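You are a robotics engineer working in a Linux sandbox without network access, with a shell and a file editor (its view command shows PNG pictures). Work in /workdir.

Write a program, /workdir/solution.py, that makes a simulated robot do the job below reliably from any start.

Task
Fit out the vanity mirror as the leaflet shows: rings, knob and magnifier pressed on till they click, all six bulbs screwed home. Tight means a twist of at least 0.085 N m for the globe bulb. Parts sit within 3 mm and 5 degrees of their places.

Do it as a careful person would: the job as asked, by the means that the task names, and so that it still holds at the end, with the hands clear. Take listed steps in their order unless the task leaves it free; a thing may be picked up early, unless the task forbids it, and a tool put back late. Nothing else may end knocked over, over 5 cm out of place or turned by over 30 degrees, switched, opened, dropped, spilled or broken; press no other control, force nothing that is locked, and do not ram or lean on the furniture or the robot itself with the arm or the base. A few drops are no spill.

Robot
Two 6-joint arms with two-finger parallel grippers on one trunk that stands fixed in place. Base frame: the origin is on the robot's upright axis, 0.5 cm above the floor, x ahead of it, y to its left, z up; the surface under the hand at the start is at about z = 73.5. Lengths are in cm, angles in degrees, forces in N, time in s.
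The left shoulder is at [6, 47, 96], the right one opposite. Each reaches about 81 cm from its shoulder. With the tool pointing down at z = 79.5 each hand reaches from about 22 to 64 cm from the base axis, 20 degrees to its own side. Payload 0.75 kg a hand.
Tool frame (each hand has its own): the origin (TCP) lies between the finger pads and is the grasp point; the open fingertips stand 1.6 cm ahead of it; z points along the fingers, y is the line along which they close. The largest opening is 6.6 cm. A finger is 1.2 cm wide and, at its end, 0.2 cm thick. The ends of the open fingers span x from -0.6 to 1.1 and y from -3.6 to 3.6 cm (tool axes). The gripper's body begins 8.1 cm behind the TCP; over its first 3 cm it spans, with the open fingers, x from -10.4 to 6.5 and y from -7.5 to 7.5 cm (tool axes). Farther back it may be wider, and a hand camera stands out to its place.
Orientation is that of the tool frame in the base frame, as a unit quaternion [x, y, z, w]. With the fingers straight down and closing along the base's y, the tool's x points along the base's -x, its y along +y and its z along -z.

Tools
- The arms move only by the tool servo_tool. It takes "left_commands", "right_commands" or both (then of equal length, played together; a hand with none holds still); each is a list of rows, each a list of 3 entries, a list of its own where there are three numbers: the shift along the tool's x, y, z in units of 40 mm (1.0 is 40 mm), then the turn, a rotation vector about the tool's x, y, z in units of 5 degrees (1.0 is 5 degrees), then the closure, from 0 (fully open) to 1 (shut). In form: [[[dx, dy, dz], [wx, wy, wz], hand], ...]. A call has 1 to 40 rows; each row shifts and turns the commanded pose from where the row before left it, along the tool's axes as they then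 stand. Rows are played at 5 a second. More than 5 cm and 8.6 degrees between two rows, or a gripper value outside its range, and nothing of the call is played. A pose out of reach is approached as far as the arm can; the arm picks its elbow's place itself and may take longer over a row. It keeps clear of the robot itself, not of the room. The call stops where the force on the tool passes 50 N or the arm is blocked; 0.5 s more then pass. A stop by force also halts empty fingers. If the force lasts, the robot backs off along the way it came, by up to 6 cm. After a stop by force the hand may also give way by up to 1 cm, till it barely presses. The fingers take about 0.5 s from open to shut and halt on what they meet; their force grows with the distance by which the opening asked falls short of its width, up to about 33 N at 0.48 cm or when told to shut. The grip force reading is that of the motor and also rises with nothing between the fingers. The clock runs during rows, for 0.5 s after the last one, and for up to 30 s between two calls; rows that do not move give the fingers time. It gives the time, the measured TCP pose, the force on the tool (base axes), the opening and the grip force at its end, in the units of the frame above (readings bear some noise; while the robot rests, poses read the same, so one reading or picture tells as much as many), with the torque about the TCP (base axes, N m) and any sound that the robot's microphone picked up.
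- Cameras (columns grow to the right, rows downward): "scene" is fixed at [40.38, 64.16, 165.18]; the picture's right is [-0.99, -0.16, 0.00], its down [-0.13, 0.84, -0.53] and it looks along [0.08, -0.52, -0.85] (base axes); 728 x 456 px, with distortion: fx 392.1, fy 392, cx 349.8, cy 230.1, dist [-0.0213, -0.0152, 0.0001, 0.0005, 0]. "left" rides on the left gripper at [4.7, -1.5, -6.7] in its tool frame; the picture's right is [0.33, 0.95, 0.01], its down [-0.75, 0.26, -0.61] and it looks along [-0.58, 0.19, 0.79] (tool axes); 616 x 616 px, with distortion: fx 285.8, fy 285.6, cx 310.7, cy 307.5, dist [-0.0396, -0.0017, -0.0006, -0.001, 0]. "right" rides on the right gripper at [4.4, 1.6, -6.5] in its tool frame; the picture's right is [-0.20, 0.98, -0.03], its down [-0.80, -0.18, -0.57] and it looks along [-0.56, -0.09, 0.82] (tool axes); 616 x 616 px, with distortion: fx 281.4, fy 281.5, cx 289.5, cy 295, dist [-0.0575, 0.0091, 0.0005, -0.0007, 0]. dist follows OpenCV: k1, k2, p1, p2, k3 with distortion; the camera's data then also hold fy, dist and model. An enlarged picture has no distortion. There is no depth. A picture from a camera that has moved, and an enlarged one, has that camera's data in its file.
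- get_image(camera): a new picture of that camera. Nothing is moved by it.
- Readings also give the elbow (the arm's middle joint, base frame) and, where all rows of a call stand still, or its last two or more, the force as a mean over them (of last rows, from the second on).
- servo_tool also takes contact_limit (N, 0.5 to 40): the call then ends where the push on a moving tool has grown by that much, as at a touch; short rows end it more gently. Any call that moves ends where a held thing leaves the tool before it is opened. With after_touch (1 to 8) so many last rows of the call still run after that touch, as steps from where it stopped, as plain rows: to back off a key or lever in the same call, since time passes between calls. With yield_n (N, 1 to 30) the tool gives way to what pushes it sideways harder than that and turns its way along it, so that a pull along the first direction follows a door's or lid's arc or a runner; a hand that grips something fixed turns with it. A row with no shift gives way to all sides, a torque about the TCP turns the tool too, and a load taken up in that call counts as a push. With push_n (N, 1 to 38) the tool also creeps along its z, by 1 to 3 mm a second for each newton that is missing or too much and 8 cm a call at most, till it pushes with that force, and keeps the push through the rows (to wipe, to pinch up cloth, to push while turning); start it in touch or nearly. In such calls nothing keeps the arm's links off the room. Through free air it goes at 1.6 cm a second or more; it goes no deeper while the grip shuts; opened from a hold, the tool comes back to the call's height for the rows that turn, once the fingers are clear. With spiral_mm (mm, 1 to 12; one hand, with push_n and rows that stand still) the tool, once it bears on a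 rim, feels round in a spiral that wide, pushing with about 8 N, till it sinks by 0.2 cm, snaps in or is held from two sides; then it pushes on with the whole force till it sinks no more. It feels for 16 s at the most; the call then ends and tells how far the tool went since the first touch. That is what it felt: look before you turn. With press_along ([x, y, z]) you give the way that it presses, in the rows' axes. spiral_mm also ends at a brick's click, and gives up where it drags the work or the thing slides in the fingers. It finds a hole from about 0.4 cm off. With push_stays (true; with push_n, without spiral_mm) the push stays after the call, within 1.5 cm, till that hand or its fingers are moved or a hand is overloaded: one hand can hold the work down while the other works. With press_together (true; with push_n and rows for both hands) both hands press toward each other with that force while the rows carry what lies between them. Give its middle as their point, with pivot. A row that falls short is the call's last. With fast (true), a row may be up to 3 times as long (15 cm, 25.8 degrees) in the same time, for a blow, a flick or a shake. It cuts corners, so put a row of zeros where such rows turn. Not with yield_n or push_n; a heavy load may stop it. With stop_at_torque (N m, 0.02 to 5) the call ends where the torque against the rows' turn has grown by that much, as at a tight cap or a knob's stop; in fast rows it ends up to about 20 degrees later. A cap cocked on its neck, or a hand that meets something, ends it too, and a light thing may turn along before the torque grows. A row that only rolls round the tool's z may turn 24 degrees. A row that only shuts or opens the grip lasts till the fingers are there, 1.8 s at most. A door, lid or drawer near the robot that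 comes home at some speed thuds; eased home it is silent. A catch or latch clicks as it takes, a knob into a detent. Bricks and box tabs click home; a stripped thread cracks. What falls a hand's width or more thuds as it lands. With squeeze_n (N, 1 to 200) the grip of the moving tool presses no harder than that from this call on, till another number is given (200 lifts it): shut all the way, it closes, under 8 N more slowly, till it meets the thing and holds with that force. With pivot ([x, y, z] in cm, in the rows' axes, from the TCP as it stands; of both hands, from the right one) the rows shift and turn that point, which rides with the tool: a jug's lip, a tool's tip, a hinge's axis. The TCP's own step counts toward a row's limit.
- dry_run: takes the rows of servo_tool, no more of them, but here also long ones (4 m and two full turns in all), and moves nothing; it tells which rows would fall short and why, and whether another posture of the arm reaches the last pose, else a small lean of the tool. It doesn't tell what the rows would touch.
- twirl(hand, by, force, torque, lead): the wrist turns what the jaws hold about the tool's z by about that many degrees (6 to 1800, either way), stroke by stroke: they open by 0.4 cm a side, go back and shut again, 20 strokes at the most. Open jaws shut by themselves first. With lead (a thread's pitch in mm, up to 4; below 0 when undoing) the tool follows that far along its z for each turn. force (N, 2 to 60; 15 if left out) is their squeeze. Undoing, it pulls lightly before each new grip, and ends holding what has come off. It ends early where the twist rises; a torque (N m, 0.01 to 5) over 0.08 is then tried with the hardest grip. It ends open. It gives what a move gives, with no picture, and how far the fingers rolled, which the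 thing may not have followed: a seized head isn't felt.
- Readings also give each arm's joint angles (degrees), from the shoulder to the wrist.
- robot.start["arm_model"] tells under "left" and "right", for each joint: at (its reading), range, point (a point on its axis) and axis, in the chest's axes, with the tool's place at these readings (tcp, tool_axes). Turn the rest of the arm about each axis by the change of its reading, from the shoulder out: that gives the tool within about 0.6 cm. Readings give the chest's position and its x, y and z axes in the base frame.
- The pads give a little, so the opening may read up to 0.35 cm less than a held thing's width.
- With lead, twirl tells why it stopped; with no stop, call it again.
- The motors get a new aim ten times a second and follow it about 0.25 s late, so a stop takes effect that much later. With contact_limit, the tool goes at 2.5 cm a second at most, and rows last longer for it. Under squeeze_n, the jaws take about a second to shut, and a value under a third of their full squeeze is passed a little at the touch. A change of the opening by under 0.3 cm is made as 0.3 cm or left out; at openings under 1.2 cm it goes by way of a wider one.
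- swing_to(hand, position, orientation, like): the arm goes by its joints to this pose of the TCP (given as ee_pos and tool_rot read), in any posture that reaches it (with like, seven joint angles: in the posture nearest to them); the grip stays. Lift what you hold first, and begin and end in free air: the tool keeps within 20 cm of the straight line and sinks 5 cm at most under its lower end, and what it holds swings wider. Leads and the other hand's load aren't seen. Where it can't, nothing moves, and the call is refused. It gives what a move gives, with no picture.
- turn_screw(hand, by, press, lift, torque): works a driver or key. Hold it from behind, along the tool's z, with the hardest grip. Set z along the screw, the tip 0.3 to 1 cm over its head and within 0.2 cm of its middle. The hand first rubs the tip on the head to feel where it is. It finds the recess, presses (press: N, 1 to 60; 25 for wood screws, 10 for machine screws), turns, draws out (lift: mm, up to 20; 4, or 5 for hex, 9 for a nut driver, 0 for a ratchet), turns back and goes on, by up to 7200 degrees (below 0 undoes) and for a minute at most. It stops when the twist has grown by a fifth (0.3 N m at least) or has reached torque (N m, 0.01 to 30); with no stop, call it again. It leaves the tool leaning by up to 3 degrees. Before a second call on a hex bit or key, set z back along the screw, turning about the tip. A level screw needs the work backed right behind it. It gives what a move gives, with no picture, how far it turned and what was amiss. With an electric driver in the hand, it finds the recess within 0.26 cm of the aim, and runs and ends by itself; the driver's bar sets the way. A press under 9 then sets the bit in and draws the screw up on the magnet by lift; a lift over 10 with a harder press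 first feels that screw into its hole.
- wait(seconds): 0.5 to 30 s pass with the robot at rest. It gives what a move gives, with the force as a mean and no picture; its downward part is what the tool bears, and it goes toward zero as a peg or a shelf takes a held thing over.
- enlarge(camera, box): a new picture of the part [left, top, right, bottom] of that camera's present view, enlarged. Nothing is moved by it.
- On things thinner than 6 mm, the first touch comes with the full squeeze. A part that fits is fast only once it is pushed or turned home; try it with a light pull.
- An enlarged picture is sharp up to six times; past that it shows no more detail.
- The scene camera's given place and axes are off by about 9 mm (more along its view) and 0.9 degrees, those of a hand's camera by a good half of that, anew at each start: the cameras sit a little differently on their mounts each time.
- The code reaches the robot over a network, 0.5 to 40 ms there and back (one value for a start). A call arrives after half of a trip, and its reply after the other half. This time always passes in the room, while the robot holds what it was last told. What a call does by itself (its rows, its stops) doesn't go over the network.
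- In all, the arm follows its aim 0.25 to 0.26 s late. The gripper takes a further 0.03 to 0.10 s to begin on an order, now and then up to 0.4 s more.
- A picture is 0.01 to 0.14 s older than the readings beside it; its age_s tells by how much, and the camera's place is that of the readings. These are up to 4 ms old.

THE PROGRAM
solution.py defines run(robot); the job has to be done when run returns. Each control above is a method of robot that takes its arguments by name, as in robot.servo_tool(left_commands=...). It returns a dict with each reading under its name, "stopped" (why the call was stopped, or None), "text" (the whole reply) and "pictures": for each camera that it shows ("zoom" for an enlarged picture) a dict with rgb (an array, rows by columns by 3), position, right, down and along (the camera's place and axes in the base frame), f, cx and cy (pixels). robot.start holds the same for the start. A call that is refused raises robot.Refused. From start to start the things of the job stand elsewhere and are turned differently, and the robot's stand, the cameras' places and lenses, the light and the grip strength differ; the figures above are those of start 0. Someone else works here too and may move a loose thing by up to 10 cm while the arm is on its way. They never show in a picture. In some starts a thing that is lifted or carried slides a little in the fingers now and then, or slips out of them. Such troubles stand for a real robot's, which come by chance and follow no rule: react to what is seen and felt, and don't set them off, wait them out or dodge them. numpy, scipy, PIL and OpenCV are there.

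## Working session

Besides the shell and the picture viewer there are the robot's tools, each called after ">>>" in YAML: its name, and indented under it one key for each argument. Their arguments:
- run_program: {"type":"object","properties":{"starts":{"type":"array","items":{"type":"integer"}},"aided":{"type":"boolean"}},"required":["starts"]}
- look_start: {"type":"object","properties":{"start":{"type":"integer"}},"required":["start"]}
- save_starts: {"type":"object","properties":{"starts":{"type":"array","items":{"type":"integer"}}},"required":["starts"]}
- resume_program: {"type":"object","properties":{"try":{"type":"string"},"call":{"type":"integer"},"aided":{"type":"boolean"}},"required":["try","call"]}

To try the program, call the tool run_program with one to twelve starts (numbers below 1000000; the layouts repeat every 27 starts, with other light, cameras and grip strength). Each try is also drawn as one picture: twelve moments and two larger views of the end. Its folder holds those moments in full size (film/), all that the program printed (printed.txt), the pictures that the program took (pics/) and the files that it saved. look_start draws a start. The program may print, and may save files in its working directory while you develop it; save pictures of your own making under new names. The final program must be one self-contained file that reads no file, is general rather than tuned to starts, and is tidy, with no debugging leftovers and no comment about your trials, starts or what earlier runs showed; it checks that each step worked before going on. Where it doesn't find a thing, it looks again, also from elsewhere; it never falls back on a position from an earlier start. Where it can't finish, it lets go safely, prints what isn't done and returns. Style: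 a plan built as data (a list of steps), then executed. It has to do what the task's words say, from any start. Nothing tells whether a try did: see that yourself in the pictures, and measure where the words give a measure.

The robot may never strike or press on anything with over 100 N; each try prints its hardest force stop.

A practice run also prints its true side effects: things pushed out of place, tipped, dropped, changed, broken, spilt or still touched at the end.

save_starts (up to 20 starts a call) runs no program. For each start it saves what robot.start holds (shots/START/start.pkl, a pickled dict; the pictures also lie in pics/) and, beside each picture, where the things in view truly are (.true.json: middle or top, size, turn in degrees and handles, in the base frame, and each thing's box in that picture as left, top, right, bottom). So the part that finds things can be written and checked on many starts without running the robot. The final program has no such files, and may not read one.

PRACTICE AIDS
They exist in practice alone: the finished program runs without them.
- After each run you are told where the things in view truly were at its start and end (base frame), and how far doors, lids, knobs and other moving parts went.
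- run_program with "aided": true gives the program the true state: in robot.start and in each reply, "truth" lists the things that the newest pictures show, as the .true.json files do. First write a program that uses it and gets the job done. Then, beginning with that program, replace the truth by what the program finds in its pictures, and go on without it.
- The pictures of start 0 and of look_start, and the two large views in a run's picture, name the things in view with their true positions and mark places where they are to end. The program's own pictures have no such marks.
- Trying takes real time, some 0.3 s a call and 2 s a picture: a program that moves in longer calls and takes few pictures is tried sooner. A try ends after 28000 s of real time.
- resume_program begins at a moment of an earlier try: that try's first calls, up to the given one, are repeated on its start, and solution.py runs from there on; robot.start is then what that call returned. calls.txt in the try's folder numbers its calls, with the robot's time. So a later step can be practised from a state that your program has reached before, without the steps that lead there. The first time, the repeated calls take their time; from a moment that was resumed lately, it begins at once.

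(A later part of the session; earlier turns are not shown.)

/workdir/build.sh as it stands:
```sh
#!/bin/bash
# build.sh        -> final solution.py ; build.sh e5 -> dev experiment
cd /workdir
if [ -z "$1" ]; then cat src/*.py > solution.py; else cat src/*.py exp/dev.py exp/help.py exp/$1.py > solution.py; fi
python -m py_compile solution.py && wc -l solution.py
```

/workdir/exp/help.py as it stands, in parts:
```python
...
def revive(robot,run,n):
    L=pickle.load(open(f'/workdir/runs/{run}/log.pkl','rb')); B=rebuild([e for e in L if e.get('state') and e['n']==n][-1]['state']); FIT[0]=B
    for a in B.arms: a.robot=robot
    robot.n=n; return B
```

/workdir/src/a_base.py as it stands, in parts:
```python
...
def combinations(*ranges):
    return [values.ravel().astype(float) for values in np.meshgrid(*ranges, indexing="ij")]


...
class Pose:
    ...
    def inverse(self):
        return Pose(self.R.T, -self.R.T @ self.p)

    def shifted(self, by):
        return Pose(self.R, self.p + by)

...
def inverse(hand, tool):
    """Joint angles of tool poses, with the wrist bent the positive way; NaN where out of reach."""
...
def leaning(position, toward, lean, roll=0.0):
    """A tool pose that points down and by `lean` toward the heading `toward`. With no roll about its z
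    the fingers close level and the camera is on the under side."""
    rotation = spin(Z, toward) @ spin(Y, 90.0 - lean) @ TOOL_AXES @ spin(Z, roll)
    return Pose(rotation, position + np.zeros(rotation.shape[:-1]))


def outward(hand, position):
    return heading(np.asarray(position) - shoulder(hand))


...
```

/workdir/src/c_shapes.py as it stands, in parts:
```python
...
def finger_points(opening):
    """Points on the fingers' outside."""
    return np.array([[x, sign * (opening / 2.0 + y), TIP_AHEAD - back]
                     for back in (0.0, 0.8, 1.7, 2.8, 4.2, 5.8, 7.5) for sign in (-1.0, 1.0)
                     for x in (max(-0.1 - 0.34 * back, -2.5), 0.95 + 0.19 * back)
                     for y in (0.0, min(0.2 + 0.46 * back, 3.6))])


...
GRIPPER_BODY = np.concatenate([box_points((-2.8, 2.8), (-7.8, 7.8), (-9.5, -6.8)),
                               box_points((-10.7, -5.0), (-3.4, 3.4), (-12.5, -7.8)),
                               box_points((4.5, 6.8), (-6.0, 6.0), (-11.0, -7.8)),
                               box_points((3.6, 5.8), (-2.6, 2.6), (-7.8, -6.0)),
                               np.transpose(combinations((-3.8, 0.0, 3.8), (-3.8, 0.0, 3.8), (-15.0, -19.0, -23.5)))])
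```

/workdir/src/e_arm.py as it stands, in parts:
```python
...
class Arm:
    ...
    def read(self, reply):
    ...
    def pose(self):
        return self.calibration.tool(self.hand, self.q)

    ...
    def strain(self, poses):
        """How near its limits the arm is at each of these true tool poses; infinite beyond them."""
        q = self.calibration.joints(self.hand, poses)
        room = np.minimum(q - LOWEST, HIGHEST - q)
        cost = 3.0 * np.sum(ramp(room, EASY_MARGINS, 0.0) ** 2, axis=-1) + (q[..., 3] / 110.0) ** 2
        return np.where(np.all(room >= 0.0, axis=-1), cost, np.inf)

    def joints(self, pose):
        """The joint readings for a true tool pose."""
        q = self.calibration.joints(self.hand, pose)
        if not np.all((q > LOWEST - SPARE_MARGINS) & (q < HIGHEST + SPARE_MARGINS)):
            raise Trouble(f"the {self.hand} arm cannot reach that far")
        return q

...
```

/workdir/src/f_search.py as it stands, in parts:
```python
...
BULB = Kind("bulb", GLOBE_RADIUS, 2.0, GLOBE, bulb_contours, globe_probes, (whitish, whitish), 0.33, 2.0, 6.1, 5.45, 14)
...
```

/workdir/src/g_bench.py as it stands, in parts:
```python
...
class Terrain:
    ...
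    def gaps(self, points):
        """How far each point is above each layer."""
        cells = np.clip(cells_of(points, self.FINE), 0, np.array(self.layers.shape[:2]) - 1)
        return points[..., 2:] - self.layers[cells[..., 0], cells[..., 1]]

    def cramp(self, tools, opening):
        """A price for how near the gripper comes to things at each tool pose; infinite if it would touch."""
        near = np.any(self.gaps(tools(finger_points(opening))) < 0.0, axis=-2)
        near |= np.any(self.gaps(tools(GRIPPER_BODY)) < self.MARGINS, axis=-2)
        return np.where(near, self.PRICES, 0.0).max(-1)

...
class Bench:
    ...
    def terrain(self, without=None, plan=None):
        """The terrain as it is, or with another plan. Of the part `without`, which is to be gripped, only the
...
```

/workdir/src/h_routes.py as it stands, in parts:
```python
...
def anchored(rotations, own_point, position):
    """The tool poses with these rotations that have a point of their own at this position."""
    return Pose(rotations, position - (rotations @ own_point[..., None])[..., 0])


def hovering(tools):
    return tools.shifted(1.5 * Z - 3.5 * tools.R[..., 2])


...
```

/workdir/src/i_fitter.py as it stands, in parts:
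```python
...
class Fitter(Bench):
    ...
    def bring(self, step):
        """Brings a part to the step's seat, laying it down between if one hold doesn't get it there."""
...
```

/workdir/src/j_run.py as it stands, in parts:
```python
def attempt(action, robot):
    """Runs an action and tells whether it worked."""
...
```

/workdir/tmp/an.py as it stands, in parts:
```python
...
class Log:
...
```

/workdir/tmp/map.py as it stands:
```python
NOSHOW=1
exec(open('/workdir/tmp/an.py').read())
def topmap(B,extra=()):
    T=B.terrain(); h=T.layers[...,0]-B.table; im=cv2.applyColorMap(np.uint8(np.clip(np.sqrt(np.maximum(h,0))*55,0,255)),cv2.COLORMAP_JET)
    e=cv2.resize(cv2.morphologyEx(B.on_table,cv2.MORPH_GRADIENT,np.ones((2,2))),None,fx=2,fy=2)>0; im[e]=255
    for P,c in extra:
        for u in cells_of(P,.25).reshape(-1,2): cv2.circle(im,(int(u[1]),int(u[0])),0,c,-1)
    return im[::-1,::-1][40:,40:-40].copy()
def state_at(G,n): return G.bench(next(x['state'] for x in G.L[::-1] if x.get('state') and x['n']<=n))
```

```bash
cd /workdir && cat > tmp/d4.py <<'E'
exec(open('/workdir/tmp/map.py').read())
G=Log('022_start3'); B=state_at(G,735); p=B.loose[2]; arm=B.arms[0]; T=B.terrain(without=p)
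o=outward('left',p.pose.p); t,l,r=combinations(o+np.arange(-60,61,4),LONG_LEANS,range(0,360,10))
tools=anchored(leaning(p.pose.p,t,l,r).R,np.array([.35,0,1.2]),p.pose.p); H=p.pose.inverse()@tools; by=np.abs(H.R[:,2,1])
ok=np.ones(len(t),bool)
for name,c in (('strain',arm.strain(tools)),('up',arm.strain(tools.shifted(6*Z))),('cramp',T.cramp(tools,BULB.opening)),('hover',T.cramp(hovering(tools),6.6))):
    ok&=np.isfinite(c); k=np.argmin(by+9*~ok); print(name,ok.sum(),by[k],t[k]-o,l[k],r[k],-H.R[k,2],B.calibration.joints('left',tools[k]))
E
python tmp/d4.py
```

```text
strain 1582 0.0039044091501210664 12.0 56.0 280.0 [ 0.99 -0.    0.12] [ 35.27  65.35  55.54 -76.34  12.8  162.53]
up 1543 0.0039044091501210664 12.0 56.0 280.0 [ 0.99 -0.    0.12] [ 35.27  65.35  55.54 -76.34  12.8  162.53]
cramp 0 6.530856788957173e-05 -15.999999999999996 28.0 70.0 [-0.92  0.    0.4 ] [nan nan nan nan nan nan]
hover 0 6.530856788957173e-05 -15.999999999999996 28.0 70.0 [-0.92  0.    0.4 ] [nan nan nan nan nan nan]
```

```bash
cd /workdir && cat >> tmp/d4.py <<'E'
ok=np.isfinite(arm.strain(tools))&(by<.86)
fg=T.gaps(tools[ok](finger_points(BULB.opening)))[...,0]; bg=T.gaps(tools[ok](GRIPPER_BODY))[...,0]
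for k in np.argsort(-np.minimum(fg.min(1),bg.min(1)-.25))[:8]: print(t[ok][k]-o,l[ok][k],r[ok][k],round(by[ok][k],2),fg[k].min(),finger_points(BULB.opening)[fg[k].argmin()],bg[k].min(),GRIPPER_BODY[bg[k].argmin()])
k=np.argmax(np.minimum(fg.min(1),bg.min(1)-.25))
im=topmap(B,[(tools[ok][k](finger_points(BULB.opening)),(255,255,255)),(tools[ok][k](GRIPPER_BODY),(0,0,0))]); cv2.imwrite('tmp/m0.png',cv2.resize(im[20:220,80:300],None,fx=4,fy=4,interpolation=0))
E
rm -f tmp/m0.png; python tmp/d4.py | tail -8
```

```text
8.0 44.0 50.0 0.7 -0.0904996750471696 [ 0.95 -2.79  1.6 ] 0.0233694844031902 [ 6.8 -6.  -7.8]
-7.9999999999999964 44.0 330.0 0.84 -0.2633663429070623 [ 0.95 -2.59  1.6 ] 0.13200216570312762 [ 6.8  6.  -7.8]
0.0 44.0 40.0 0.73 0.09701117137448989 [ 0.95 -2.79  1.6 ] -0.015160141573858255 [ 6.8 -6.  -7.8]
-11.999999999999996 44.0 320.0 0.78 0.03520371923107746 [ 0.95 -2.59  1.6 ] -0.015160141573858255 [ 6.8  6.  -7.8]
4.0 44.0 40.0 0.77 0.09701117137448989 [ 0.95 -2.79  1.6 ] -0.015160141573858255 [ 6.8 -6.  -7.8]
-11.999999999999996 44.0 330.0 0.84 -0.2633663429070623 [ 0.95 -2.59  1.6 ] -0.03305418666184323 [ 5.8  2.6 -6. ]
-3.9999999999999964 40.0 230.0 0.54 -0.4354665069811432 [-1.53  4.72 -2.6 ] 0.2768191463021168 [-10.7   3.4  -7.8]
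4.0 40.0 230.0 0.64 -0.4354665069811432 [-1.53  4.72 -2.6 ] 0.2768191463021168 [-10.7   3.4  -7.8]
```

View /workdir/tmp/m0.png

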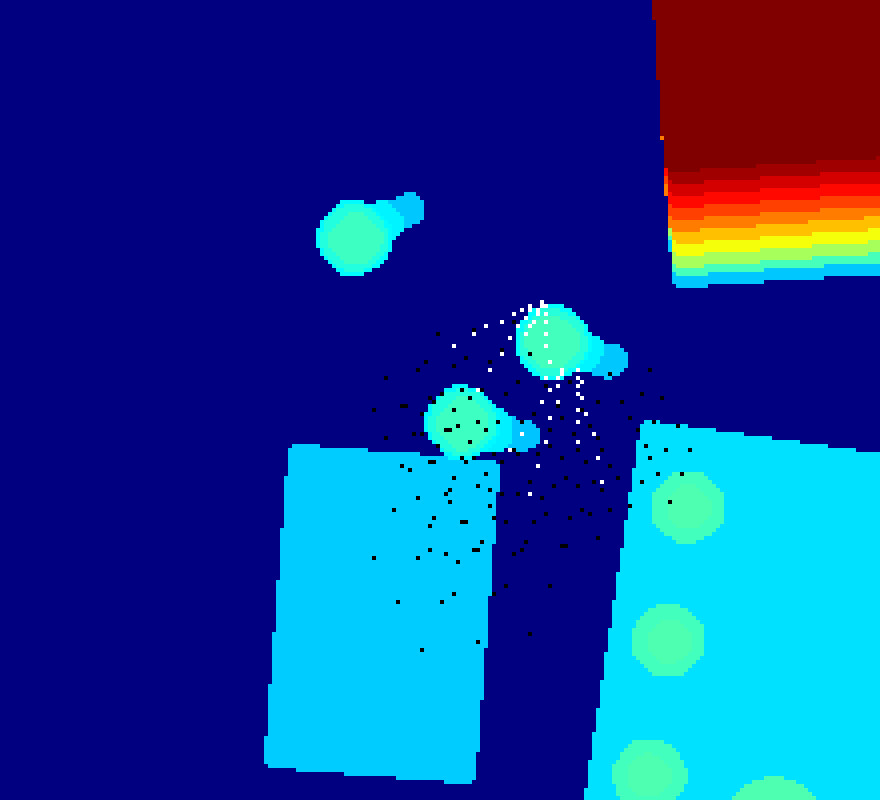

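```bash
cd /workdir && cat > exp/e17.py <<'E'
def main(robot):
    f=revive(robot,'022_start3',735)
    for a in f.arms: a.read(robot.start); a.clicked=False
    for step in [s for s in f.plan if not s.done]:
        for _ in range(2):
            if attempt(lambda: f.bring(step), robot): break
            attempt(f.recover, robot)
    attempt(f.let_go,robot)
E
./build.sh e17
```

```text
1997 solution.py
```

>>> resume_program:
  try: "022_start3"
  call: 735
  aided: true

```text
start 3: the program ran to its end; ended at 1449 s after 141 calls; force stops 0; side effects: none; picture: runs/026_start3/film.png
truly, at the start (base frame, cm): vanity mirror middle [48.3, -8.1, 76.1], turned -97.0 degrees; trim ring middle [40.7, -26.0, 74.6], turned 63.0 degrees; trim ring middle [32.6, -28.9, 74.6], turned -176.0 degrees; trim ring middle [56.5, -27.7, 74.6], turned -94.0 degrees; trim ring middle [39.5, -46.1, 74.6], turned -30.0 degrees; trim ring middle [66.0, -24.1, 74.6], turned -138.0 degrees; trim ring middle [63.3, -34.0, 74.6], turned -143.0 degrees; globe bulb middle [68.6, 8.9, 75.5], turned 170.0 degrees; globe bulb middle [75.8, 21.3, 75.5], turned -152.0 degrees; globe bulb middle [46.2, 36.5, 75.6], turned -74.0 degrees; globe bulb middle [34.4, 23.1, 75.6], turned 66.0 degrees; globe bulb middle [40.9, 11.8, 75.6], turned -101.0 degrees; globe bulb middle [63.5, 14.5, 75.6], turned 167.0 degrees; dimmer knob middle [58.9, -36.0, 74.8], turned -62.0 degrees; magnifying mirror middle [56.2, -43.2, 74.7], turned -129.0 degrees; bulb rack middle [52.1, 20.9, 75.0], turned -94.0 degrees
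truly, at the end (base frame, cm): vanity mirror middle [47.9, -8.5, 76.1], turned -98.0 degrees; trim ring middle [55.1, -21.3, 77.2], turned 114.0 degrees; trim ring middle [50.1, 2.9, 77.2], turned 62.0 degrees; trim ring middle [38.3, -18.8, 77.2], turned 101.0 degrees; trim ring middle [58.5, 1.7, 77.2], turned 165.0 degrees; trim ring middle [41.7, 4.2, 77.2], turned -138.0 degrees; trim ring middle [46.7, -20.0, 77.2], turned -85.0 degrees; globe bulb middle [41.7, 4.2, 80.7], turned -14.0 degrees; globe bulb middle [50.1, 2.9, 80.7], turned -1.0 degrees; globe bulb middle [46.7, -20.0, 79.8], turned -177.0 degrees; globe bulb middle [55.1, -21.3, 79.8], turned -152.0 degrees; globe bulb middle [38.3, -18.8, 79.8], turned 32.0 degrees; globe bulb middle [58.5, 1.7, 80.7], turned 4.0 degrees; dimmer knob middle [37.4, -11.0, 77.4], turned -34.0 degrees; magnifying mirror middle [38.5, -3.5, 77.3], turned 154.0 degrees; bulb rack middle [52.1, 20.9, 75.0], turned -94.0 degrees
calls 876 pics 25 t 1449 cpu 7
```

```bash
cd /workdir && python tmp/an.py 026_start3 0 2000 | grep -v mirror | cut -c1-150; cat tmp/d2.py
```

```text
735 move 15.7 left [63.4  15.93 75.79] lean 32 relay [49.   45.   75.91]
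743  locate 0.99 [ 0.12 -0.    0.13 -0.78  0.85 -2.55]
748  load 0.77 37 [ 0.08  0.01 -0.03  1.78 -0.75  0.71] w3.74
748   lay_down
753  load 0.83 43 [ 0.02 -0.    0.04  6.77  1.12 -2.08] w3.74
756 move 3.5 left [48.69 44.98 75.93] lean 38  
762  locate 0.96 [-0.    0.07 -0.03 -0.58  0.45  2.57]
767  load 0.87 52 [-0.02  0.01  0.03  0.22  0.23 -0.3 ] w3.78
767   put_on
771  load 0.89 57 [-0.01  0.01 -0.    0.25  0.41 -0.09] w3.78
774  load 0.91 60 [-0.01  0.01  0.02  0.32  0.51 -0.06] w3.78
777  load 0.85 57 [ 0.01 -0.03 -0.03  0.67  3.23  0.64] w3.78
779 move 20.5 left [74.95 22.65 75.84] lean 48 relay [49.   45.   75.93]
785  locate 1.00 [-0.05  0.03  0.04  4.46  3.14 -0.41]
790  load 0.91 31 [-0.   -0.01  0.06 -0.04  0.01  0.1 ] w3.81
790   lay_down
795  load 0.97 33 [ 0.02 -0.01 -0.01 -0.   -0.01  0.  ] w3.81
798 move 3.4 left [48.96 45.03 75.93] lean 38  
804  locate 0.96 [ 0.09 -0.07 -0.08 -0.21  1.07 -1.02]
809  load 0.95 55 [-0.02 -0.01  0.04 -0.01 -0.05  0.1 ] w3.64
809   put_on
813  load 0.79 50 [ 0.02 -0.01 -0.02  0.1  -0.27 -0.01] w3.64
816  load 0.86 50 [-0.01 -0.    0.01 -0.21  0.2  -0.24] w3.64
819  load 0.83 54 [ 0.    0.02  0.   -0.16  2.17 -0.63] w3.64
821 move 20.7 left [68.48 10.33 75.86] lean 40 relay [40.   45.   75.92]
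827  locate 0.90 [ 0.05 -0.01  0.05  5.82 -1.6   7.7 ]
827 move 21.1 left [68.53 10.32 75.91] lean 40 relay [40.   45.   75.92]
833  locate 0.88 [-0.01 -0.01  0.   -0.11  0.16  0.  ]
838  load 0.94 33 [-0.06  0.01  0.11 -0.24 -0.6   0.67] w3.78
838   lay_down
843  load 1.00 35 [-0.01 -0.    0.02  0.29  0.69 -0.76] w3.78
846 move 3.4 left [39.98 44.82 75.92] lean 38  
852  locate 0.97 [-0.12  0.06 -0.01 -3.41 -5.22 -0.73]
857  load 0.91 53 [ 0.02 -0.01  0.06  0.01 -0.16  0.29] w3.60
857   put_on
861  load 0.84 52 [-0.02 -0.01  0.01 -0.08  0.3   0.12] w3.60
864  load 0.93 56 [ 0.02 -0.01 -0.01  0.08  0.1   0.12] w3.60
867  load 0.86 51 [-0.02  0.01  0.02  0.48  0.89 -0.36] w3.60
exec(open('/workdir/tmp/map.py').read())
for run in sys.argv[1:]:
    G=Log(run); last=None
    for i,e in enumerate(G.L):
        if e.get('tag','').startswith('!') and e['n']!=last and 'does not go on' not in e['error']:
            last=e['n']; m=next(x for x in G.L[i::-1] if x.get('tag')=='<best_move')['result']; r=next(G.calls[k]['r'] for k in range(last,0,-1) if 'left_ee_pos' in G.calls[k]['r'])
            print(run,e['n'],e['tag'],e['error'][:60],f'| move {m[1]:.1f}',m[2],m[3][2][2].round(),'q',np.delete(r[m[2]+'_joint angles'],2).round())
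```

```bash
cd /workdir && ./build.sh empty; du -sh runs; ls -la runs/022_start21; df -h . | tail -1
```

```text
1990 solution.py
1.3G	runs
total 53596
drwxr-xr-x  4 agent agent     4096 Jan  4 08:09 .
drwxr-xr-x 43 agent agent     4096 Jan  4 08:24 ..
-rw-r--r--  1 agent agent    32046 Jan  1  1970 calls.txt
drwxr-xr-x  2 agent agent     4096 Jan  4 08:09 film
-rw-r--r--  1 agent agent  1286183 Jan  1  1970 film.png
-rw-r--r--  1 agent agent 53421456 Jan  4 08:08 log.pkl
drwxr-xr-x  2 agent agent    20480 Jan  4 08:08 pics
-rw-r--r--  1 agent agent      258 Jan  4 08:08 printed.txt
-rw-r--r--  1 agent agent    94327 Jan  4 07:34 solution.py
/dev/vda        252G  2.9G   79G   4% /
```

>>> run_program:
  starts: [217,218,220,222,238,239]
  aided: true

```text
start 217: the program ran to its end; ended at 2031 s after 1107 calls; force stops 0; side effects: none; picture: runs/027_start217/film.png
truly, at the start (base frame, cm): 
truly, at the end (base frame, cm): 
Setback: the knob is no longer where it was
Setback: the knob is no longer where it was
Setback: the knob is no longer where it was
Setback: the knob is no longer where it was
Not done: knob.
calls 1107 pics 218 t 2031 cpu 77

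start 218: the program ran to its end; ended at 1736 s after 962 calls; force stops 0; side effects: none; picture: runs/027_start218/film.png
truly, at the start (base frame, cm): vanity mirror middle [44.5, 5.1, 75.4], turned -96.0 degrees; trim ring middle [33.6, -28.3, 74.0], turned 1.0 degrees; trim ring middle [52.9, -20.6, 74.0], turned 144.0 degrees; trim ring middle [41.6, -22.2, 74.0], turned -48.0 degrees; trim ring middle [31.2, -23.0, 74.0], turned -98.0 degrees; trim ring middle [39.9, -32.8, 74.0], turned 118.0 degrees; trim ring middle [69.0, -24.3, 74.0], turned 109.0 degrees; globe bulb middle [30.9, 30.1, 74.9], turned 146.0 degrees; globe bulb middle [61.5, 49.0, 74.9], turned -34.0 degrees; globe bulb middle [38.4, 47.4, 74.9], turned -25.0 degrees; globe bulb middle [54.2, 23.7, 75.4], turned 11.0 degrees; globe bulb middle [62.9, 35.8, 74.9], turned 134.0 degrees; globe bulb middle [46.2, 24.8, 75.4], turned 166.0 degrees; dimmer knob middle [32.6, -12.9, 74.2], turned 141.0 degrees; magnifying mirror middle [53.6, -36.4, 74.1], turned 36.0 degrees; bulb rack middle [45.6, 33.9, 74.4], turned -95.0 degrees
truly, at the end (base frame, cm): vanity mirror middle [42.1, 6.0, 75.4], turned -107.0 degrees; trim ring middle [46.0, 16.9, 76.6], turned 50.0 degrees; trim ring middle [54.1, 14.4, 76.6], turned -17.0 degrees; trim ring middle [31.0, -2.7, 76.6], turned -73.0 degrees; trim ring middle [39.1, -5.2, 76.6], turned -93.0 degrees; trim ring middle [47.2, -7.8, 76.6], turned -103.0 degrees; trim ring middle [37.9, 19.5, 76.6], turned 115.0 degrees; globe bulb middle [31.0, -2.7, 79.2], turned 87.0 degrees; globe bulb middle [39.1, -5.2, 79.2], turned 99.0 degrees; globe bulb middle [47.2, -7.8, 79.2], turned 62.0 degrees; globe bulb middle [37.9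, 19.5, 79.2], turned -30.0 degrees; globe bulb middle [54.1, 14.4, 79.2], turned -16.0 degrees; globe bulb middle [46.0, 16.9, 79.2], turned 64.0 degrees; dimmer knob middle [31.3, 5.2, 76.8], turned 99.0 degrees; magnifying mirror middle [33.6, 12.3, 76.7], turned -140.0 degrees; bulb rack middle [45.6, 34.0, 74.4], turned -95.0 degrees
Setback: the bulb does not get tight
The mirror is fitted out.
calls 962 pics 173 t 1736 cpu 48

start 220: the program ran to its end; ended at 1680 s after 915 calls; force stops 0; side effects: none; picture: runs/027_start220/film.png
truly, at the start (base frame, cm): 
truly, at the end (base frame, cm): 
The mirror is fitted out.
calls 915 pics 158 t 1680 cpu 44

start 222: the program ran to its end; ended at 1902 s after 1114 calls; force stops 0; side effects: none; picture: runs/027_start222/film.png
truly, at the start (base frame, cm): vanity mirror middle [44.7, 4.1, 76.5], turned -84.0 degrees; trim ring middle [65.9, -8.2, 75.1], turned -158.0 degrees; trim ring middle [47.5, -33.4, 75.1], turned 174.0 degrees; trim ring middle [58.5, -17.8, 75.1], turned 6.0 degrees; trim ring middle [49.3, -17.5, 75.1], turned -103.0 degrees; trim ring middle [57.3, -26.7, 75.1], turned 111.0 degrees; trim ring middle [38.9, -19.8, 75.1], turned 80.0 degrees; globe bulb middle [47.7, 44.2, 76.0], turned 31.0 degrees; globe bulb middle [62.4, 29.1, 76.0], turned -161.0 degrees; globe bulb middle [28.2, 39.1, 76.0], turned 155.0 degrees; globe bulb middle [40.7, 42.9, 76.0], turned -90.0 degrees; globe bulb middle [25.1, 14.6, 76.0], turned -53.0 degrees; globe bulb middle [55.0, 45.8, 75.9], turned 80.0 degrees; dimmer knob middle [32.0, -27.7, 75.3], turned -109.0 degrees; magnifying mirror middle [35.1, -33.1, 75.2], turned -46.0 degrees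; bulb rack middle [41.3, 31.1, 75.5], turned -83.0 degrees
truly, at the end (base frame, cm): vanity mirror middle [44.3, 3.7, 76.5], turned -83.0 degrees; trim ring middle [34.9, 14.2, 77.7], turned -153.0 degrees; trim ring middle [54.7, -6.7, 77.7], turned 24.0 degrees; trim ring middle [43.3, 15.2, 77.7], turned -26.0 degrees; trim ring middle [37.9, -8.9, 77.7], turned -68.0 degrees; trim ring middle [51.8, 16.3, 77.7], turned 141.0 degrees; trim ring middle [46.3, -7.8, 77.7], turned 125.0 degrees; globe bulb middle [46.3, -7.8, 80.3], turned 73.0 degrees; globe bulb middle [37.9, -8.9, 80.3], turned 107.0 degrees; globe bulb middle [54.7, -6.7, 80.3], turned 61.0 degrees; globe bulb middle [43.3, 15.2, 80.3], turned 16.0 degrees; globe bulb middle [34.9, 14.2, 80.3], turned -16.0 degrees; globe bulb middle [51.8, 16.3, 80.3], turned -29.0 degrees; dimmer knob middle [34.9, -1.6, 77.9], turned -77.0 degrees; magnifying mirror middle [34.0, 5.9, 77.8], turned 106.0 degrees; bulb rack middle [41.3, 31.1, 75.5], turned -83.0 degrees
Setback: the ring is no longer where it was
Setback: the fingers missed the ring
Setback: the mirror is not where it was
Setback: the mirror is not where it was
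Setback: the mirror is not where it was
The mirror is fitted out.
calls 1114 pics 235 t 1902 cpu 65

start 238: the program ran to its end; ended at 2080 s after 1229 calls; force stops 0; side effects: none; picture: runs/027_start238/film.png
truly, at the start (base frame, cm): vanity mirror middle [43.3, -4.1, 75.7], turned -179.0 degrees; trim ring middle [48.5, -21.4, 74.3], turned 25.0 degrees; trim ring middle [35.5, -44.3, 74.3], turned -169.0 degrees; trim ring middle [66.1, -16.2, 74.3], turned -170.0 degrees; trim ring middle [58.5, -39.7, 74.3], turned 5.0 degrees; trim ring middle [43.6, -31.4, 74.3], turned -151.0 degrees; trim ring middle [32.1, -32.3, 74.3], turned 69.0 degrees; globe bulb middle [63.9, 34.2, 75.1], turned 40.0 degrees; globe bulb middle [64.3, 22.8, 75.2], turned 24.0 degrees; globe bulb middle [50.4, 36.4, 75.2], turned -62.0 degrees; globe bulb middle [36.7, 35.4, 75.1], turned 130.0 degrees; globe bulb middle [64.1, -5.3, 75.1], turned -162.0 degrees; globe bulb middle [63.4, 10.2, 75.1], turned 73.0 degrees; dimmer knob middle [39.5, -24.8, 74.5], turned 47.0 degrees; magnifying mirror middle [54.9, -29.5, 74.4], turned -165.0 degrees; bulb rack middle [46.0, 24.2, 74.7], turned -89.0 degrees
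truly, at the end (base frame, cm): vanity mirror middle [42.3, -6.0, 75.7], turned 178.0 degrees; trim ring middle [30.7, -6.0, 76.9], turned -10.0 degrees; trim ring middle [53.5, -15.5, 76.9], turned 68.0 degrees; trim ring middle [31.1, 2.4, 76.9], turned -86.0 degrees; trim ring middle [30.3, -14.5, 76.9], turned 18.0 degrees; trim ring middle [53.9, -7.0, 76.9], turned 77.0 degrees; trim ring middle [54.2, 1.5, 76.9], turned -58.0 degrees; globe bulb middle [53.5, -15.5, 79.5], turned -25.0 degrees; globe bulb middle [54.2, 1.5, 79.5], turned 33.0 degrees; globe bulb middle [30.3, -14.5, 79.5], turned 43.0 degrees; globe bulb middle [53.9, -7.0, 79.5], turned 41.0 degrees; globe bulb middle [64.1, -5.3, 75.1], turned -162.0 degrees; globe bulb middle [30.7, -6.0, 79.5], turned 44.0 degrees; dimmer knob middle [38.7, 4.1, 77.1], turned -94.0 degrees; magnifying mirror middle [46.2, 3.8, 77.0], turned 146.0 degrees; bulb rack middle [46.0, 24.2, 74.7], turned -89.0 degrees
Setback: the ring is no longer where it was
Setback: the left arm was stopped: stopped in row 6 (left hand): the held thing left the tool; the commanded pose is now the measured one
Setback: the bulb sits badly in the fingers
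Setback: the bulb does not go on
Setback: no bulb lies where it can be taken
Setback: no bulb lies where it can be taken
Setback: no bulb lies where it can be taken
Setback: no bulb lies where it can be taken
Not done: bulb.
calls 1229 pics 283 t 2080 cpu 72

start 239: the program ran to its end; ended at 2156 s after 1137 calls; force stops 0; side effects: none; picture: runs/027_start239/film.png
truly, at the start (base frame, cm): vanity mirror middle [48.3, 4.7, 75.7], turned -179.0 degrees; trim ring middle [65.6, -25.0, 74.2], turned 138.0 degrees; trim ring middle [50.1, -40.7, 74.2], turned -125.0 degrees; trim ring middle [52.1, -19.8, 74.2], turned 132.0 degrees; trim ring middle [43.5, -22.6, 74.2], turned -7.0 degrees; trim ring middle [71.0, -18.8, 74.2], turned 18.0 degrees; trim ring middle [60.6, -33.0, 74.2], turned 46.0 degrees; globe bulb middle [62.2, 26.0, 75.1], turned 55.0 degrees; globe bulb middle [45.3, 43.0, 75.1], turned 10.0 degrees; globe bulb middle [31.9, 31.7, 75.2], turned -97.0 degrees; globe bulb middle [44.6, 25.9, 77.3], turned 160.0 degrees; globe bulb middle [35.8, 37.8, 75.1], turned 149.0 degrees; globe bulb middle [62.6, 35.0, 75.2], turned 32.0 degrees; dimmer knob middle [46.2, -32.4, 74.4], turned -95.0 degrees; magnifying mirror middle [57.8, -25.4, 74.3], turned -33.0 degrees; bulb rack middle [44.8, 29.2, 74.6], turned -94.0 degrees
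truly, at the end (base frame, cm): vanity mirror middle [47.6, 5.3, 75.7], turned -178.0 degrees; trim ring middle [36.0, 4.4, 76.8], turned -178.0 degrees; trim ring middle [59.5, -3.3, 76.8], turned 58.0 degrees; trim ring middle [58.9, 13.7, 76.8], turned -83.0 degrees; trim ring middle [59.2, 5.2, 76.8], turned 83.0 degrees; trim ring middle [35.7, 12.9, 76.8], turned 45.0 degrees; trim ring middle [36.3, -4.1, 76.8], turned 27.0 degrees; globe bulb middle [36.3, -4.1, 79.5], turned 101.0 degrees; globe bulb middle [59.2, 5.2, 79.5], turned 52.0 degrees; globe bulb middle [36.0, 4.4, 79.5], turned 88.0 degrees; globe bulb middle [59.5, -3.3, 79.5], turned -86.0 degrees; globe bulb middle [35.7, 12.9, 79.5], turned -19.0 degrees; globe bulb middle [58.9, 13.7, 79.5], turned 0.0 degrees; dimmer knob middle [43.3, 15.1, 77.1], turned -93.0 degrees; magnifying mirror middle [50.8, 15.4, 76.9], turned 105.0 degrees; bulb rack middle [44.8, 29.2, 74.6], turned -94.0 degrees
Setback: the bulb sits badly in the fingers
The mirror is fitted out.
calls 1137 pics 186 t 2156 cpu 53
```

```bash
cd /workdir; ls -la runs/027_start217/log.pkl; python tmp/d2.py 027_start217 027_start218 027_start222 027_start238 027_start239 | cut -c1-200; cat tmp/v1.py tmp/v2.py
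```

```text
-rw-r--r-- 1 agent agent 35985224 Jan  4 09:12 runs/027_start217/log.pkl
027_start217 55 !locate the knob is no longer where it was | move 12.1 right [ 35. -33.  75.] q [ 28.  16. 119.  -4.  54. 154.]
027_start217 123 !locate the knob is no longer where it was | move 6.0 left [45. -0. 77.] q [ 37.  59.  44.  39.  76. -93.]
027_start217 169 !locate the knob is no longer where it was | move 6.0 left [45.  0. 77.] q [ 37.  58.  46.  40.  74. -93.]
027_start217 215 !locate the knob is no longer where it was | move 4.7 left [45.  0. 77.] q [ 37.  58.  46.  39.  75. -93.]
027_start218 457 !screw the bulb does not get tight | move 6.7 left [38. 47. 76.] q [  0.   1. 103.  -0.  75.   0.]
027_start222 192 !locate the ring is no longer where it was | move 0.7 right [ 50. -18.  74.] q [32. 44. 69.  4. 67. 32.]
027_start222 298 !pick the fingers missed the ring | move 0.9 left [44.  0. 77.] q [ 51.  55.  51.  -0.  65. -12.]
027_start222 440 !sight_mirror the mirror is not where it was | move 13.0 right [66. -9. 74.] q [ 71.  61.  53. -44.  41.  70.]
027_start222 849 !sight_mirror the mirror is not where it was | move 6.5 left [57. 45. 76.] q [34. 49. 48. -2. 86. -2.]
027_start222 897 !sight_mirror the mirror is not where it was | move 6.5 left [57. 45. 76.] q [34. 49. 47. -2. 86. -2.]
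027_start238 237 !locate the ring is no longer where it was | move 4.6 right [ 32. -32.  74.] q [  10.   30.  110.   24.   73. -155.]
027_start238 404 !pick the left arm was stopped: stopped in row 6 (left hand): the  | move 9.3 left [65. 33. 76.] q [ 14.  57.  45.  -4.  71. -30.]
027_start238 544 !put_on the bulb sits badly in the fingers | move 4.5 left [38. 36. 76.] q [  2.  30. 106.  30.  75.  11.]
027_start238 1070 !best_move no bulb lies where it can be taken | move 4.2 right [ 39. -13.  78.] q [59. 30. 83. -1. 67. -0.]
027_start238 1111 !best_move no bulb lies where it can be taken | move 4.2 right [ 39. -13.  78.] q [ -0.   2. 102.   0.  75.  -0.]
027_start238 1149 !best_move no bulb lies where it can be taken | move 4.2 right [ 39. -13.  78.] q [ -0.   2. 103.  -0.  75.  -0.]
027_start238 1187 !best_move no bulb lies where it can be taken | move 4.2 right [ 39. -13.  78.] q [  0.   2. 102.  -0.  76.  -0.]
027_start239 452 !put_on the bulb sits badly in the fingers | move 6.5 left [45. 26. 79.] q [  16.   46.   71.   30.   96. -143.]
NOSHOW=1
exec(open('/workdir/tmp/an.py').read())
# draw mirror + load model over pictures:  v1.py run n n n
G=Log(sys.argv[1]); ims=[]
for n in map(int,sys.argv[2:]):
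    st=[e for e in G.L if e['call']=='note' and e.get('state') and e['n']==n]; st=st[min(1,len(st)-1)] if st else next(e for e in G.L if e['call']=='note' and e.get('state') and e['n']>=n)
    B=G.bench(st['state']); v=G.view(B,n); B.hide(v,v.arm.carried()); im=bgr(v); drawfit(im,v,B.mirror_contours,B.mirror); v.place()
    if v.arm.load: drawfit(im,v,v.arm.load.kind.contours,v.arm.carried().pose,(255,0,0))
    for p in B.loose: drawfit(im,v,p.kind.contours,p.pose,(255,0,255))
    ims.append(im)
montage(ims,'tmp/m0.png',3 if len(ims)>4 else 2,.75 if len(ims)>4 else 1,sys.argv[2:])
NOSHOW=1
exec(open('/workdir/tmp/an.py').read())
# crops around the load: v2.py run:n ...
ims=[];Gs={}
for a in sys.argv[1:]:
    run,n=a.split(':'); n=int(n); G=Gs[run]=Gs.get(run) or Log(run); n=G.lastpic(n)
    st=[e for e in G.L if e['call']=='note' and e.get('state') and e['n']==n and e['tag'][0]=='<'][:3][-1]
    B=G.bench(st['state']); v=G.view(B,n); B.hide(v,v.arm.carried()); c=v.project(v.arm.pose([.4,0,1.8])).astype(int); s=2.2; h=110
    im=cv2.resize(bgr(v),None,fx=s,fy=s,interpolation=cv2.INTER_CUBIC); pr=v.project; 
    def dr(P,col): dots(im,(pr(P)+.5)*s-.5,col,1)
    dr(B.mirror(gather(v,B.mirror,B.mirror_contours(v,B.mirror))[0]),(0,0,255)); v.place()
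    for peg,r in((THIN_PEG,.3),(THICK_PEG,.45)): dr(B.mirror(peg+lathe((r,0),(r-.1,1),count=12)),(0,255,0))
    if v.arm.load: P=v.arm.carried().pose; dr(P(gather(v,P,v.arm.load.kind.contours(v,P))[0]),(255,128,0))
    ims.append(im[max(int((c[1]-h)*s),0):int((c[1]+h)*s),int((c[0]-h)*s):int((c[0]+h)*s)])
montage(ims,'tmp/m0.png',3,1,sys.argv[1:])
```

```bash
cd /workdir && rm -f tmp/m0.png; python tmp/an.py 027_start217 45 220 | grep -v mirror | cut -c1-150; python tmp/v1.py 027_start217 55 123
```

```text
50 == knob [  4. -10.] t 74
50 move 12.1 right [ 35.   -33.    74.51] lean 10 relay [45.34 -0.11 77.11]
55 !locate the knob is no longer where it was
55   recover
97 == knob [  4. -10.] t 141
97 move 12.2 right [ 38.  -27.   74.5] lean 10 relay [45.32 -0.14 77.1 ]
102  locate 0.93 [-0.03  0.2  -0.15  0.    0.    0.  ]
107  load 0.95 55 [-0.   -0.02 -0.04  0.01 -0.59 -0.  ] w2.48
107   lay_down
112  load 1.00 58 [ 0.   -0.    0.    0.1   0.15 -0.01] w2.48
115 move 6.0 left [45.29 -0.13 77.1 ] lean 38  
123 !locate the knob is no longer where it was
123   recover
164 == knob [  4. -10.] t 242
164 move 6.0 left [45.    0.   77.11] lean 38  
169 !locate the knob is no longer where it was
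169   recover
210 == knob [  4. -10.] t 306
210 move 4.7 left [45.    0.   77.12] lean 38  
215 !locate the knob is no longer where it was
215   recover
```

View /workdir/tmp/m0.png

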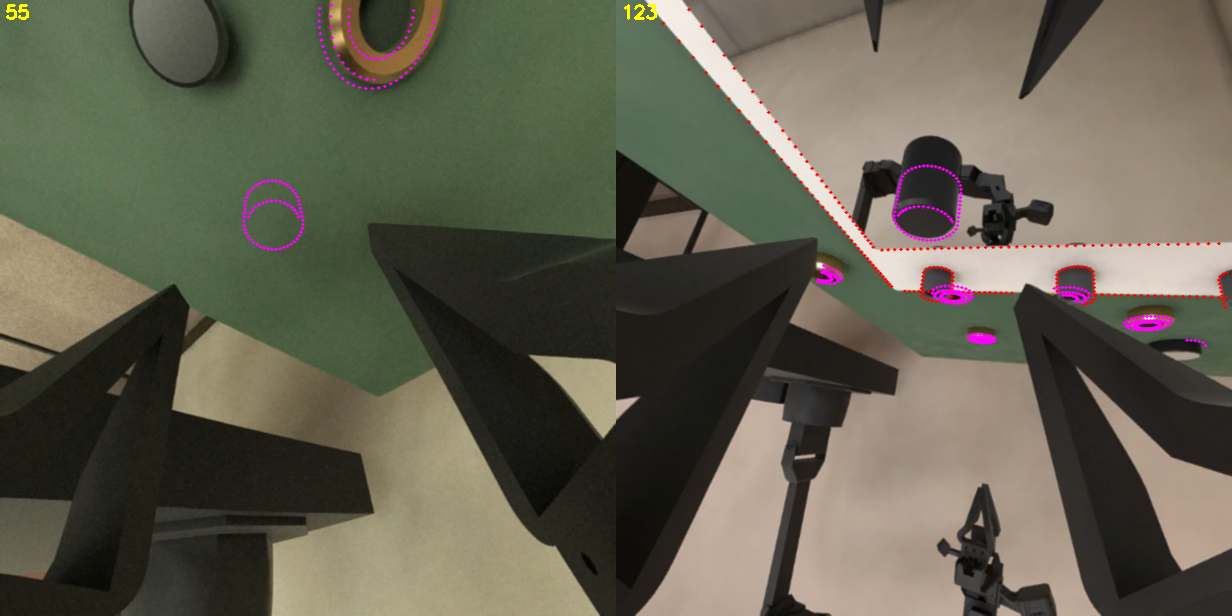

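```bash
cd /workdir && rm -f tmp/m0.png; python tmp/an.py 027_start222 270 300 | cut -c1-150; python tmp/an.py 027_start222 425 441 | cut -c1-150;python tmp/an.py 027_start222 825 900 | cut -c1-150; python tmp/v1.py 027_start222 294 440 849 897
```

```text
273  locate 0.82 [ 0.11 -0.17 -0.02  0.    0.    0.  ]
278  load 0.96 102 [-0.05  0.01 -0.03  0.01  0.2  -0.01] w3.53
278   lay_down
283  load 0.98 103 [ 0.   -0.    0.    0.11  0.08 -0.01] w3.53
286 move 0.9 left [44.01  0.29 76.98] lean 10  
294  mirror True 0.82 277 [ 0.07 -0.03 -0.   -0.06]
294  locate 0.90 [  0.06   0.01   0.01   0.     0.   -30.  ]
298   recover
429  load 0.97 106 [-0.03  0.01  0.07 -0.03 -0.14  0.05] w3.66
429   put_on
434  mirror True 0.87 350 [-0.03 -0.01  0.01  0.03]
434  load 0.95 104 [-0.01 -0.02  0.02  0.13 -0.06 -0.11] w3.63
437  mirror True 0.93 243 [-0.02  0.01 -0.    0.03]
437  load 1.00 109 [-0.01 -0.    0.01  0.04 -0.07 -0.02] w3.63
440  mirror False 0.05 12 [0. 0. 0. 0.]
440  load 0.80 89 [ 0.01  0.01 -0.03  0.   -0.11  0.01] w3.63
440 !sight_mirror the mirror is not where it was
440   recover
440   lay_down
826  mirror True 0.72 107 [-0.01  0.01  0.    0.03]
829  mirror True 0.63 91 [ 0.    0.   -0.   -0.08]
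829   bulb_height 5.423 0.98
840  mirror True 0.66 100 [-0.02  0.   -0.   -0.31]
840   bulb_height 4.877 0.94
849  mirror False 0.19 129 [0. 0. 0. 0.]
849 !sight_mirror the mirror is not where it was
849 !bulb_height the mirror is not where it was
849 !screw the mirror is not where it was
849   recover
890  mirror True 0.99 430 [ 0.05 -0.02  0.    0.48]
890  mirror True 0.89 411 [-0.03 -0.03  0.   -0.02]
890  mirror True 0.89 493 [-0.    0.01  0.    0.  ]
890  mirror True 0.86 198 [-0.  0.  0. -0.]
890  mirror True 0.93 448 [-0.  0.  0. -0.]
890  mirror True 0.93 478 [-0. -0. -0. -0.]
890  mirror True 0.90 381 [-0.  0. -0. -0.]
890 == bulb [-11.6   9. ] t 1482
890  screw left lean 0 [np.float64(-168.0), np.float64(168.0)]
894  mirror True 0.62 99 [ 0.01  0.   -0.   -0.01]
897  mirror False 0.18 132 [0. 0. 0. 0.]
897 !sight_mirror the mirror is not where it was
897 !bulb_height the mirror is not where it was
897 !screw the mirror is not where it was
897   recover
```

View /workdir/tmp/m0.png

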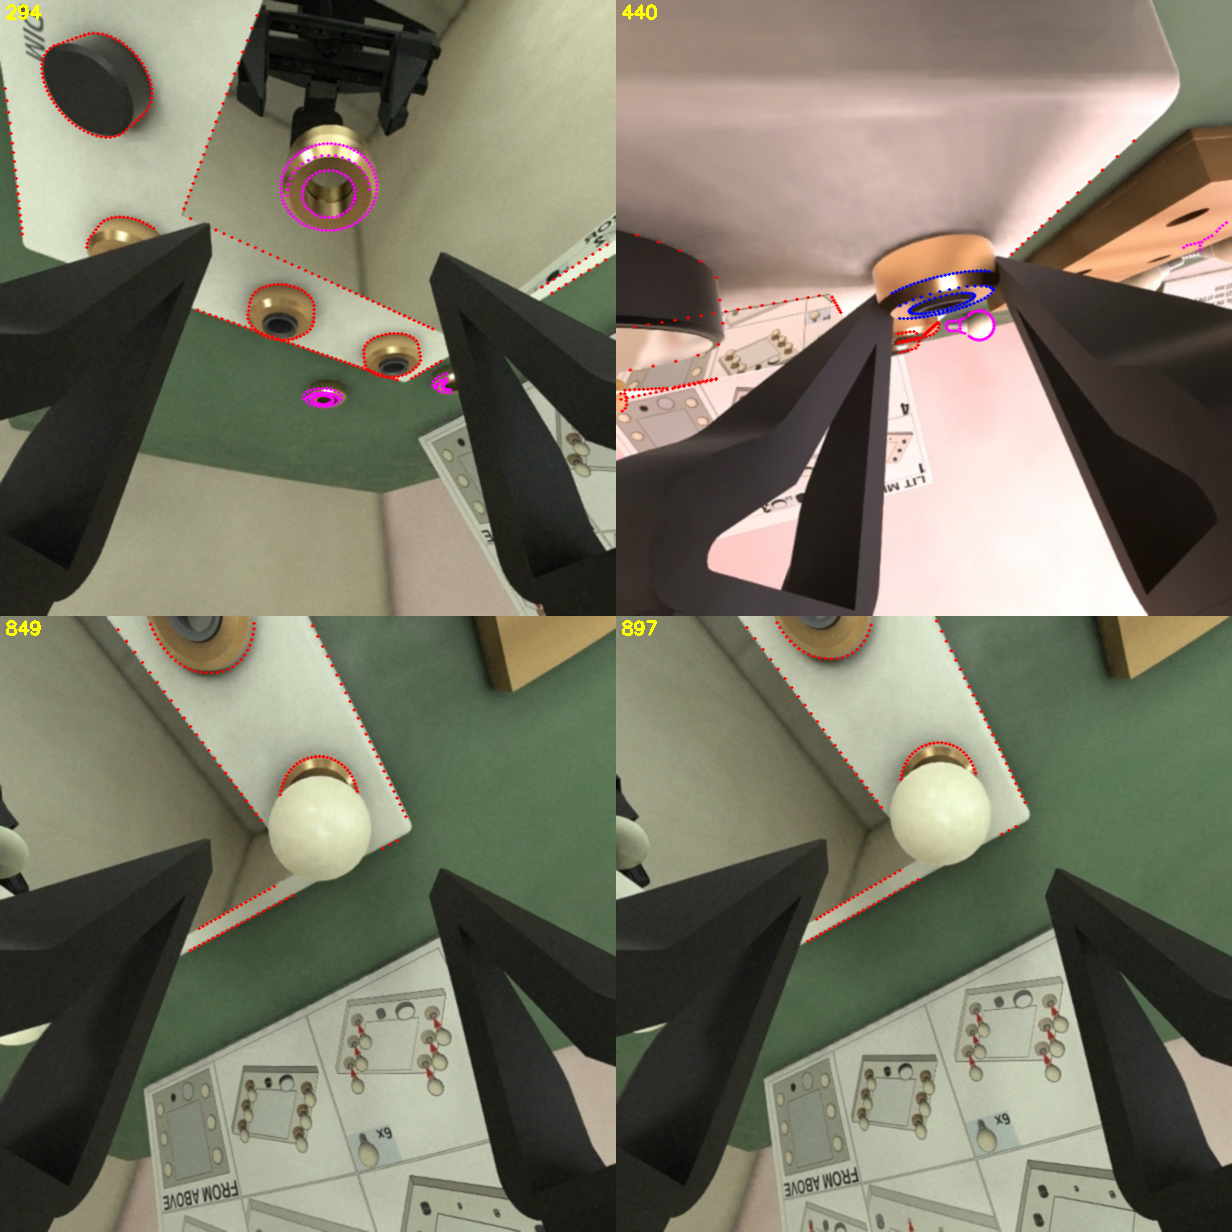

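```bash
cd /workdir && cat tmp/cl.py; python tmp/cl.py 027_start222 294 299 | cut -c1-200; python tmp/an.py 027_start238 394 460 | grep -v mirror| cut -c1-170; python tmp/cl.py 027_start238 400 406 | cut -c1-200; python tmp/an.py 027_start238 530 620 | grep -v mirror| cut -c1-150;  python tmp/an.py 027_start239 440 520 | grep -v mirror| cut -c1-150
```

```text
NOSHOW=1
exec(open('/workdir/tmp/an.py').read())
# calls: cl.py RUN lo hi
G=Log(sys.argv[1]); lo,hi=map(int,sys.argv[2:4])
for n in range(lo,hi+1):
    e=G.calls[n]; r=e['r']; kw=e['kw']
    if e['call'] in('get_image','enlarge'):
        m=[t for t in r.get('truth') or [] if t['name']=='vanity mirror']; print(n,'pic',m and (m[0]['centre'],m[0]['yaw'])); continue
    h=kw.get('hand') or ('left' if 'left_commands' in kw else 'right'); rows=kw.get(h+'_commands',[])
    st=next(x['state'] for x in G.L[::-1] if x.get('state') and x['n']<=n); B=G.bench(st); a=[x for x in B.arms if x.hand==h][0]; a.read(r); P=a.pose
    print(n,e['call'][:5],h[0],len(rows),f"roll {5*sum(x[1][2] for x in rows):.0f}",'at',B.mirror.inverse()(P.p),'F',a.force.round(),f'Tz {-a.torque@P.R[:,2]:.2f} w {a.opening:.2f} g {r[h+"_grip_force"]:.0f}',r.get('heard') or '',(r.get('stopped') or '')[:60])
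294 pic ([44.7, 4.1, 76.5], -84.0)
295 servo l 3 roll 0 at [ 2.9  -1.87  7.28] F [ 3. -4. -2.] Tz 0.09 w 4.99 g 0  
296 servo l 9 roll -0 at [ 3.6  -1.4   3.17] F [-7.  8.  1.] Tz -0.04 w 4.99 g 0  
297 servo l 3 roll 0 at [ 3.76 -1.36  3.21] F [-2.  3.  2.] Tz 0.03 w 0.00 g 26  
298 servo l 3 roll 0 at [ 3.76 -1.36  3.21] F [-1.  1.  1.] Tz 0.01 w 5.02 g 0  
299 servo l 3 roll 0 at [ 3.77 -1.35  3.21] F [-1.  1.  1.] Tz 0.06 w 6.60 g 0  
400  locate 0.90 [ 0.07  0.03 -0.05 -3.28 -4.44 -1.7 ]
      404 stopped in row 6 (left hand): the held thing left the tool; the commanded pose is now the measured one None
404   recover
445 == bulb [-11.6   9. ] t 693
445 move 9.3 left [62.08 36.66 75.58] lean 10 relay [40.2  -3.22 78.32]
450  locate 0.96 [ 0.03 -0.01  0.02 -1.29  0.3  -2.4 ]
455  load 0.93 70 [-0.06 -0.04  0.05  0.19 -0.29  2.07] w3.70
455   lay_down
460  load 0.88 70 [-0.01  0.01  0.03  0.15 -0.51  0.33] w3.70
400 pic ([43.4, -4.5, 75.7], -178.0)
401 servo l 3 roll 0 at [-21.69 -36.89   3.75] F [ 7. -2. -2.] Tz -0.00 w 5.22 g 0  
402 servo l 8 roll -0 at [-22.82 -37.02   0.46] F [-12.   3.   2.] Tz 0.01 w 5.22 g 0  
403 servo l 6 roll 0 at [-22.98 -37.06   0.49] F [-11.   3.   2.] Tz -0.01 w 3.70 g 12  
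404 servo l 7 roll 0 at [-22.68 -37.04   5.68] F [ 5. -1.  1.] Tz 0.02 w 0.44 g 0  stopped in row 6 (left hand): the held thing left the tool; 
405 servo l 3 roll 0 at [-22.75 -37.02   5.69] F [ 6. -1.  1.] Tz -0.02 w 2.00 g 0  
406 servo l 12 roll -46 at [ -0.12 -51.89  22.63] F [ 6. -0. -0.] Tz -0.01 w 2.00 g 0  
531   bulb_height 4.607 0.96
531 == bulb [-11.6   0.5] t 877
531 move 4.5 left [38.02 36.17 75.7 ] lean 38  
539  locate 0.96 [ 0.09  0.01 -0.06  3.99 -4.48 -0.35]
544  load 0.99 87 [-0.06  0.    0.03 -0.41  0.25 -0.6 ] w3.66
544   put_on
544   recover
544   lay_down
550  load 0.92 82 [-0.01  0.01  0.    0.21  0.15 -0.02] w3.66
595 == bulb [-11.6   0.5] t 969
595 move 4.6 left [39.96 -3.63 78.22] lean 38  
600  locate 0.97 [-0.   -0.01 -0.02  1.11 -0.98  3.09]
605  load 0.96 86 [-0.05 -0.    0.04  0.04  0.32 -0.16] w3.77
605   put_on
609  load 0.88 88 [-0.03  0.01  0.05  0.37  0.72 -0.03] w3.77
612  load 0.87 84 [ 0.01 -0.02 -0.16  0.88  1.3  -1.51] w3.74
615  load 0.69 63 [ 0.09  0.01 -0.09  0.31 -1.63 -0.21] w3.70
617  screw right lean 15 [np.float64(-168.0), np.float64(168.0)]
447  locate 0.91 [ 0.05  0.03  0.07  1.22 -0.96  0.74]
452  load 0.90 66 [-0.07  0.02  0.05 -1.71 -2.17  1.86] w3.74
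452   put_on
452   recover
452   lay_down
457  load 0.91 65 [ 0.01  0.01 -0.    0.11 -0.42  0.26] w3.74
502 == bulb [-11.6   9. ] t 802
502 move 5.4 left [31.07 48.13 75.53] lean 30  
507  locate 0.95 [0.02 0.01 0.02 0.05 0.7  0.73]
512  load 0.92 66 [-0.01 -0.03  0.04 -0.06  0.42 -0.06] w3.65
512   put_on
517  load 0.85 67 [-0.02  0.02  0.06  0.17  0.67 -0.05] w3.65
520  load 0.75 60 [-0.02  0.02  0.04  0.26 -0.3  -0.06] w3.65
```

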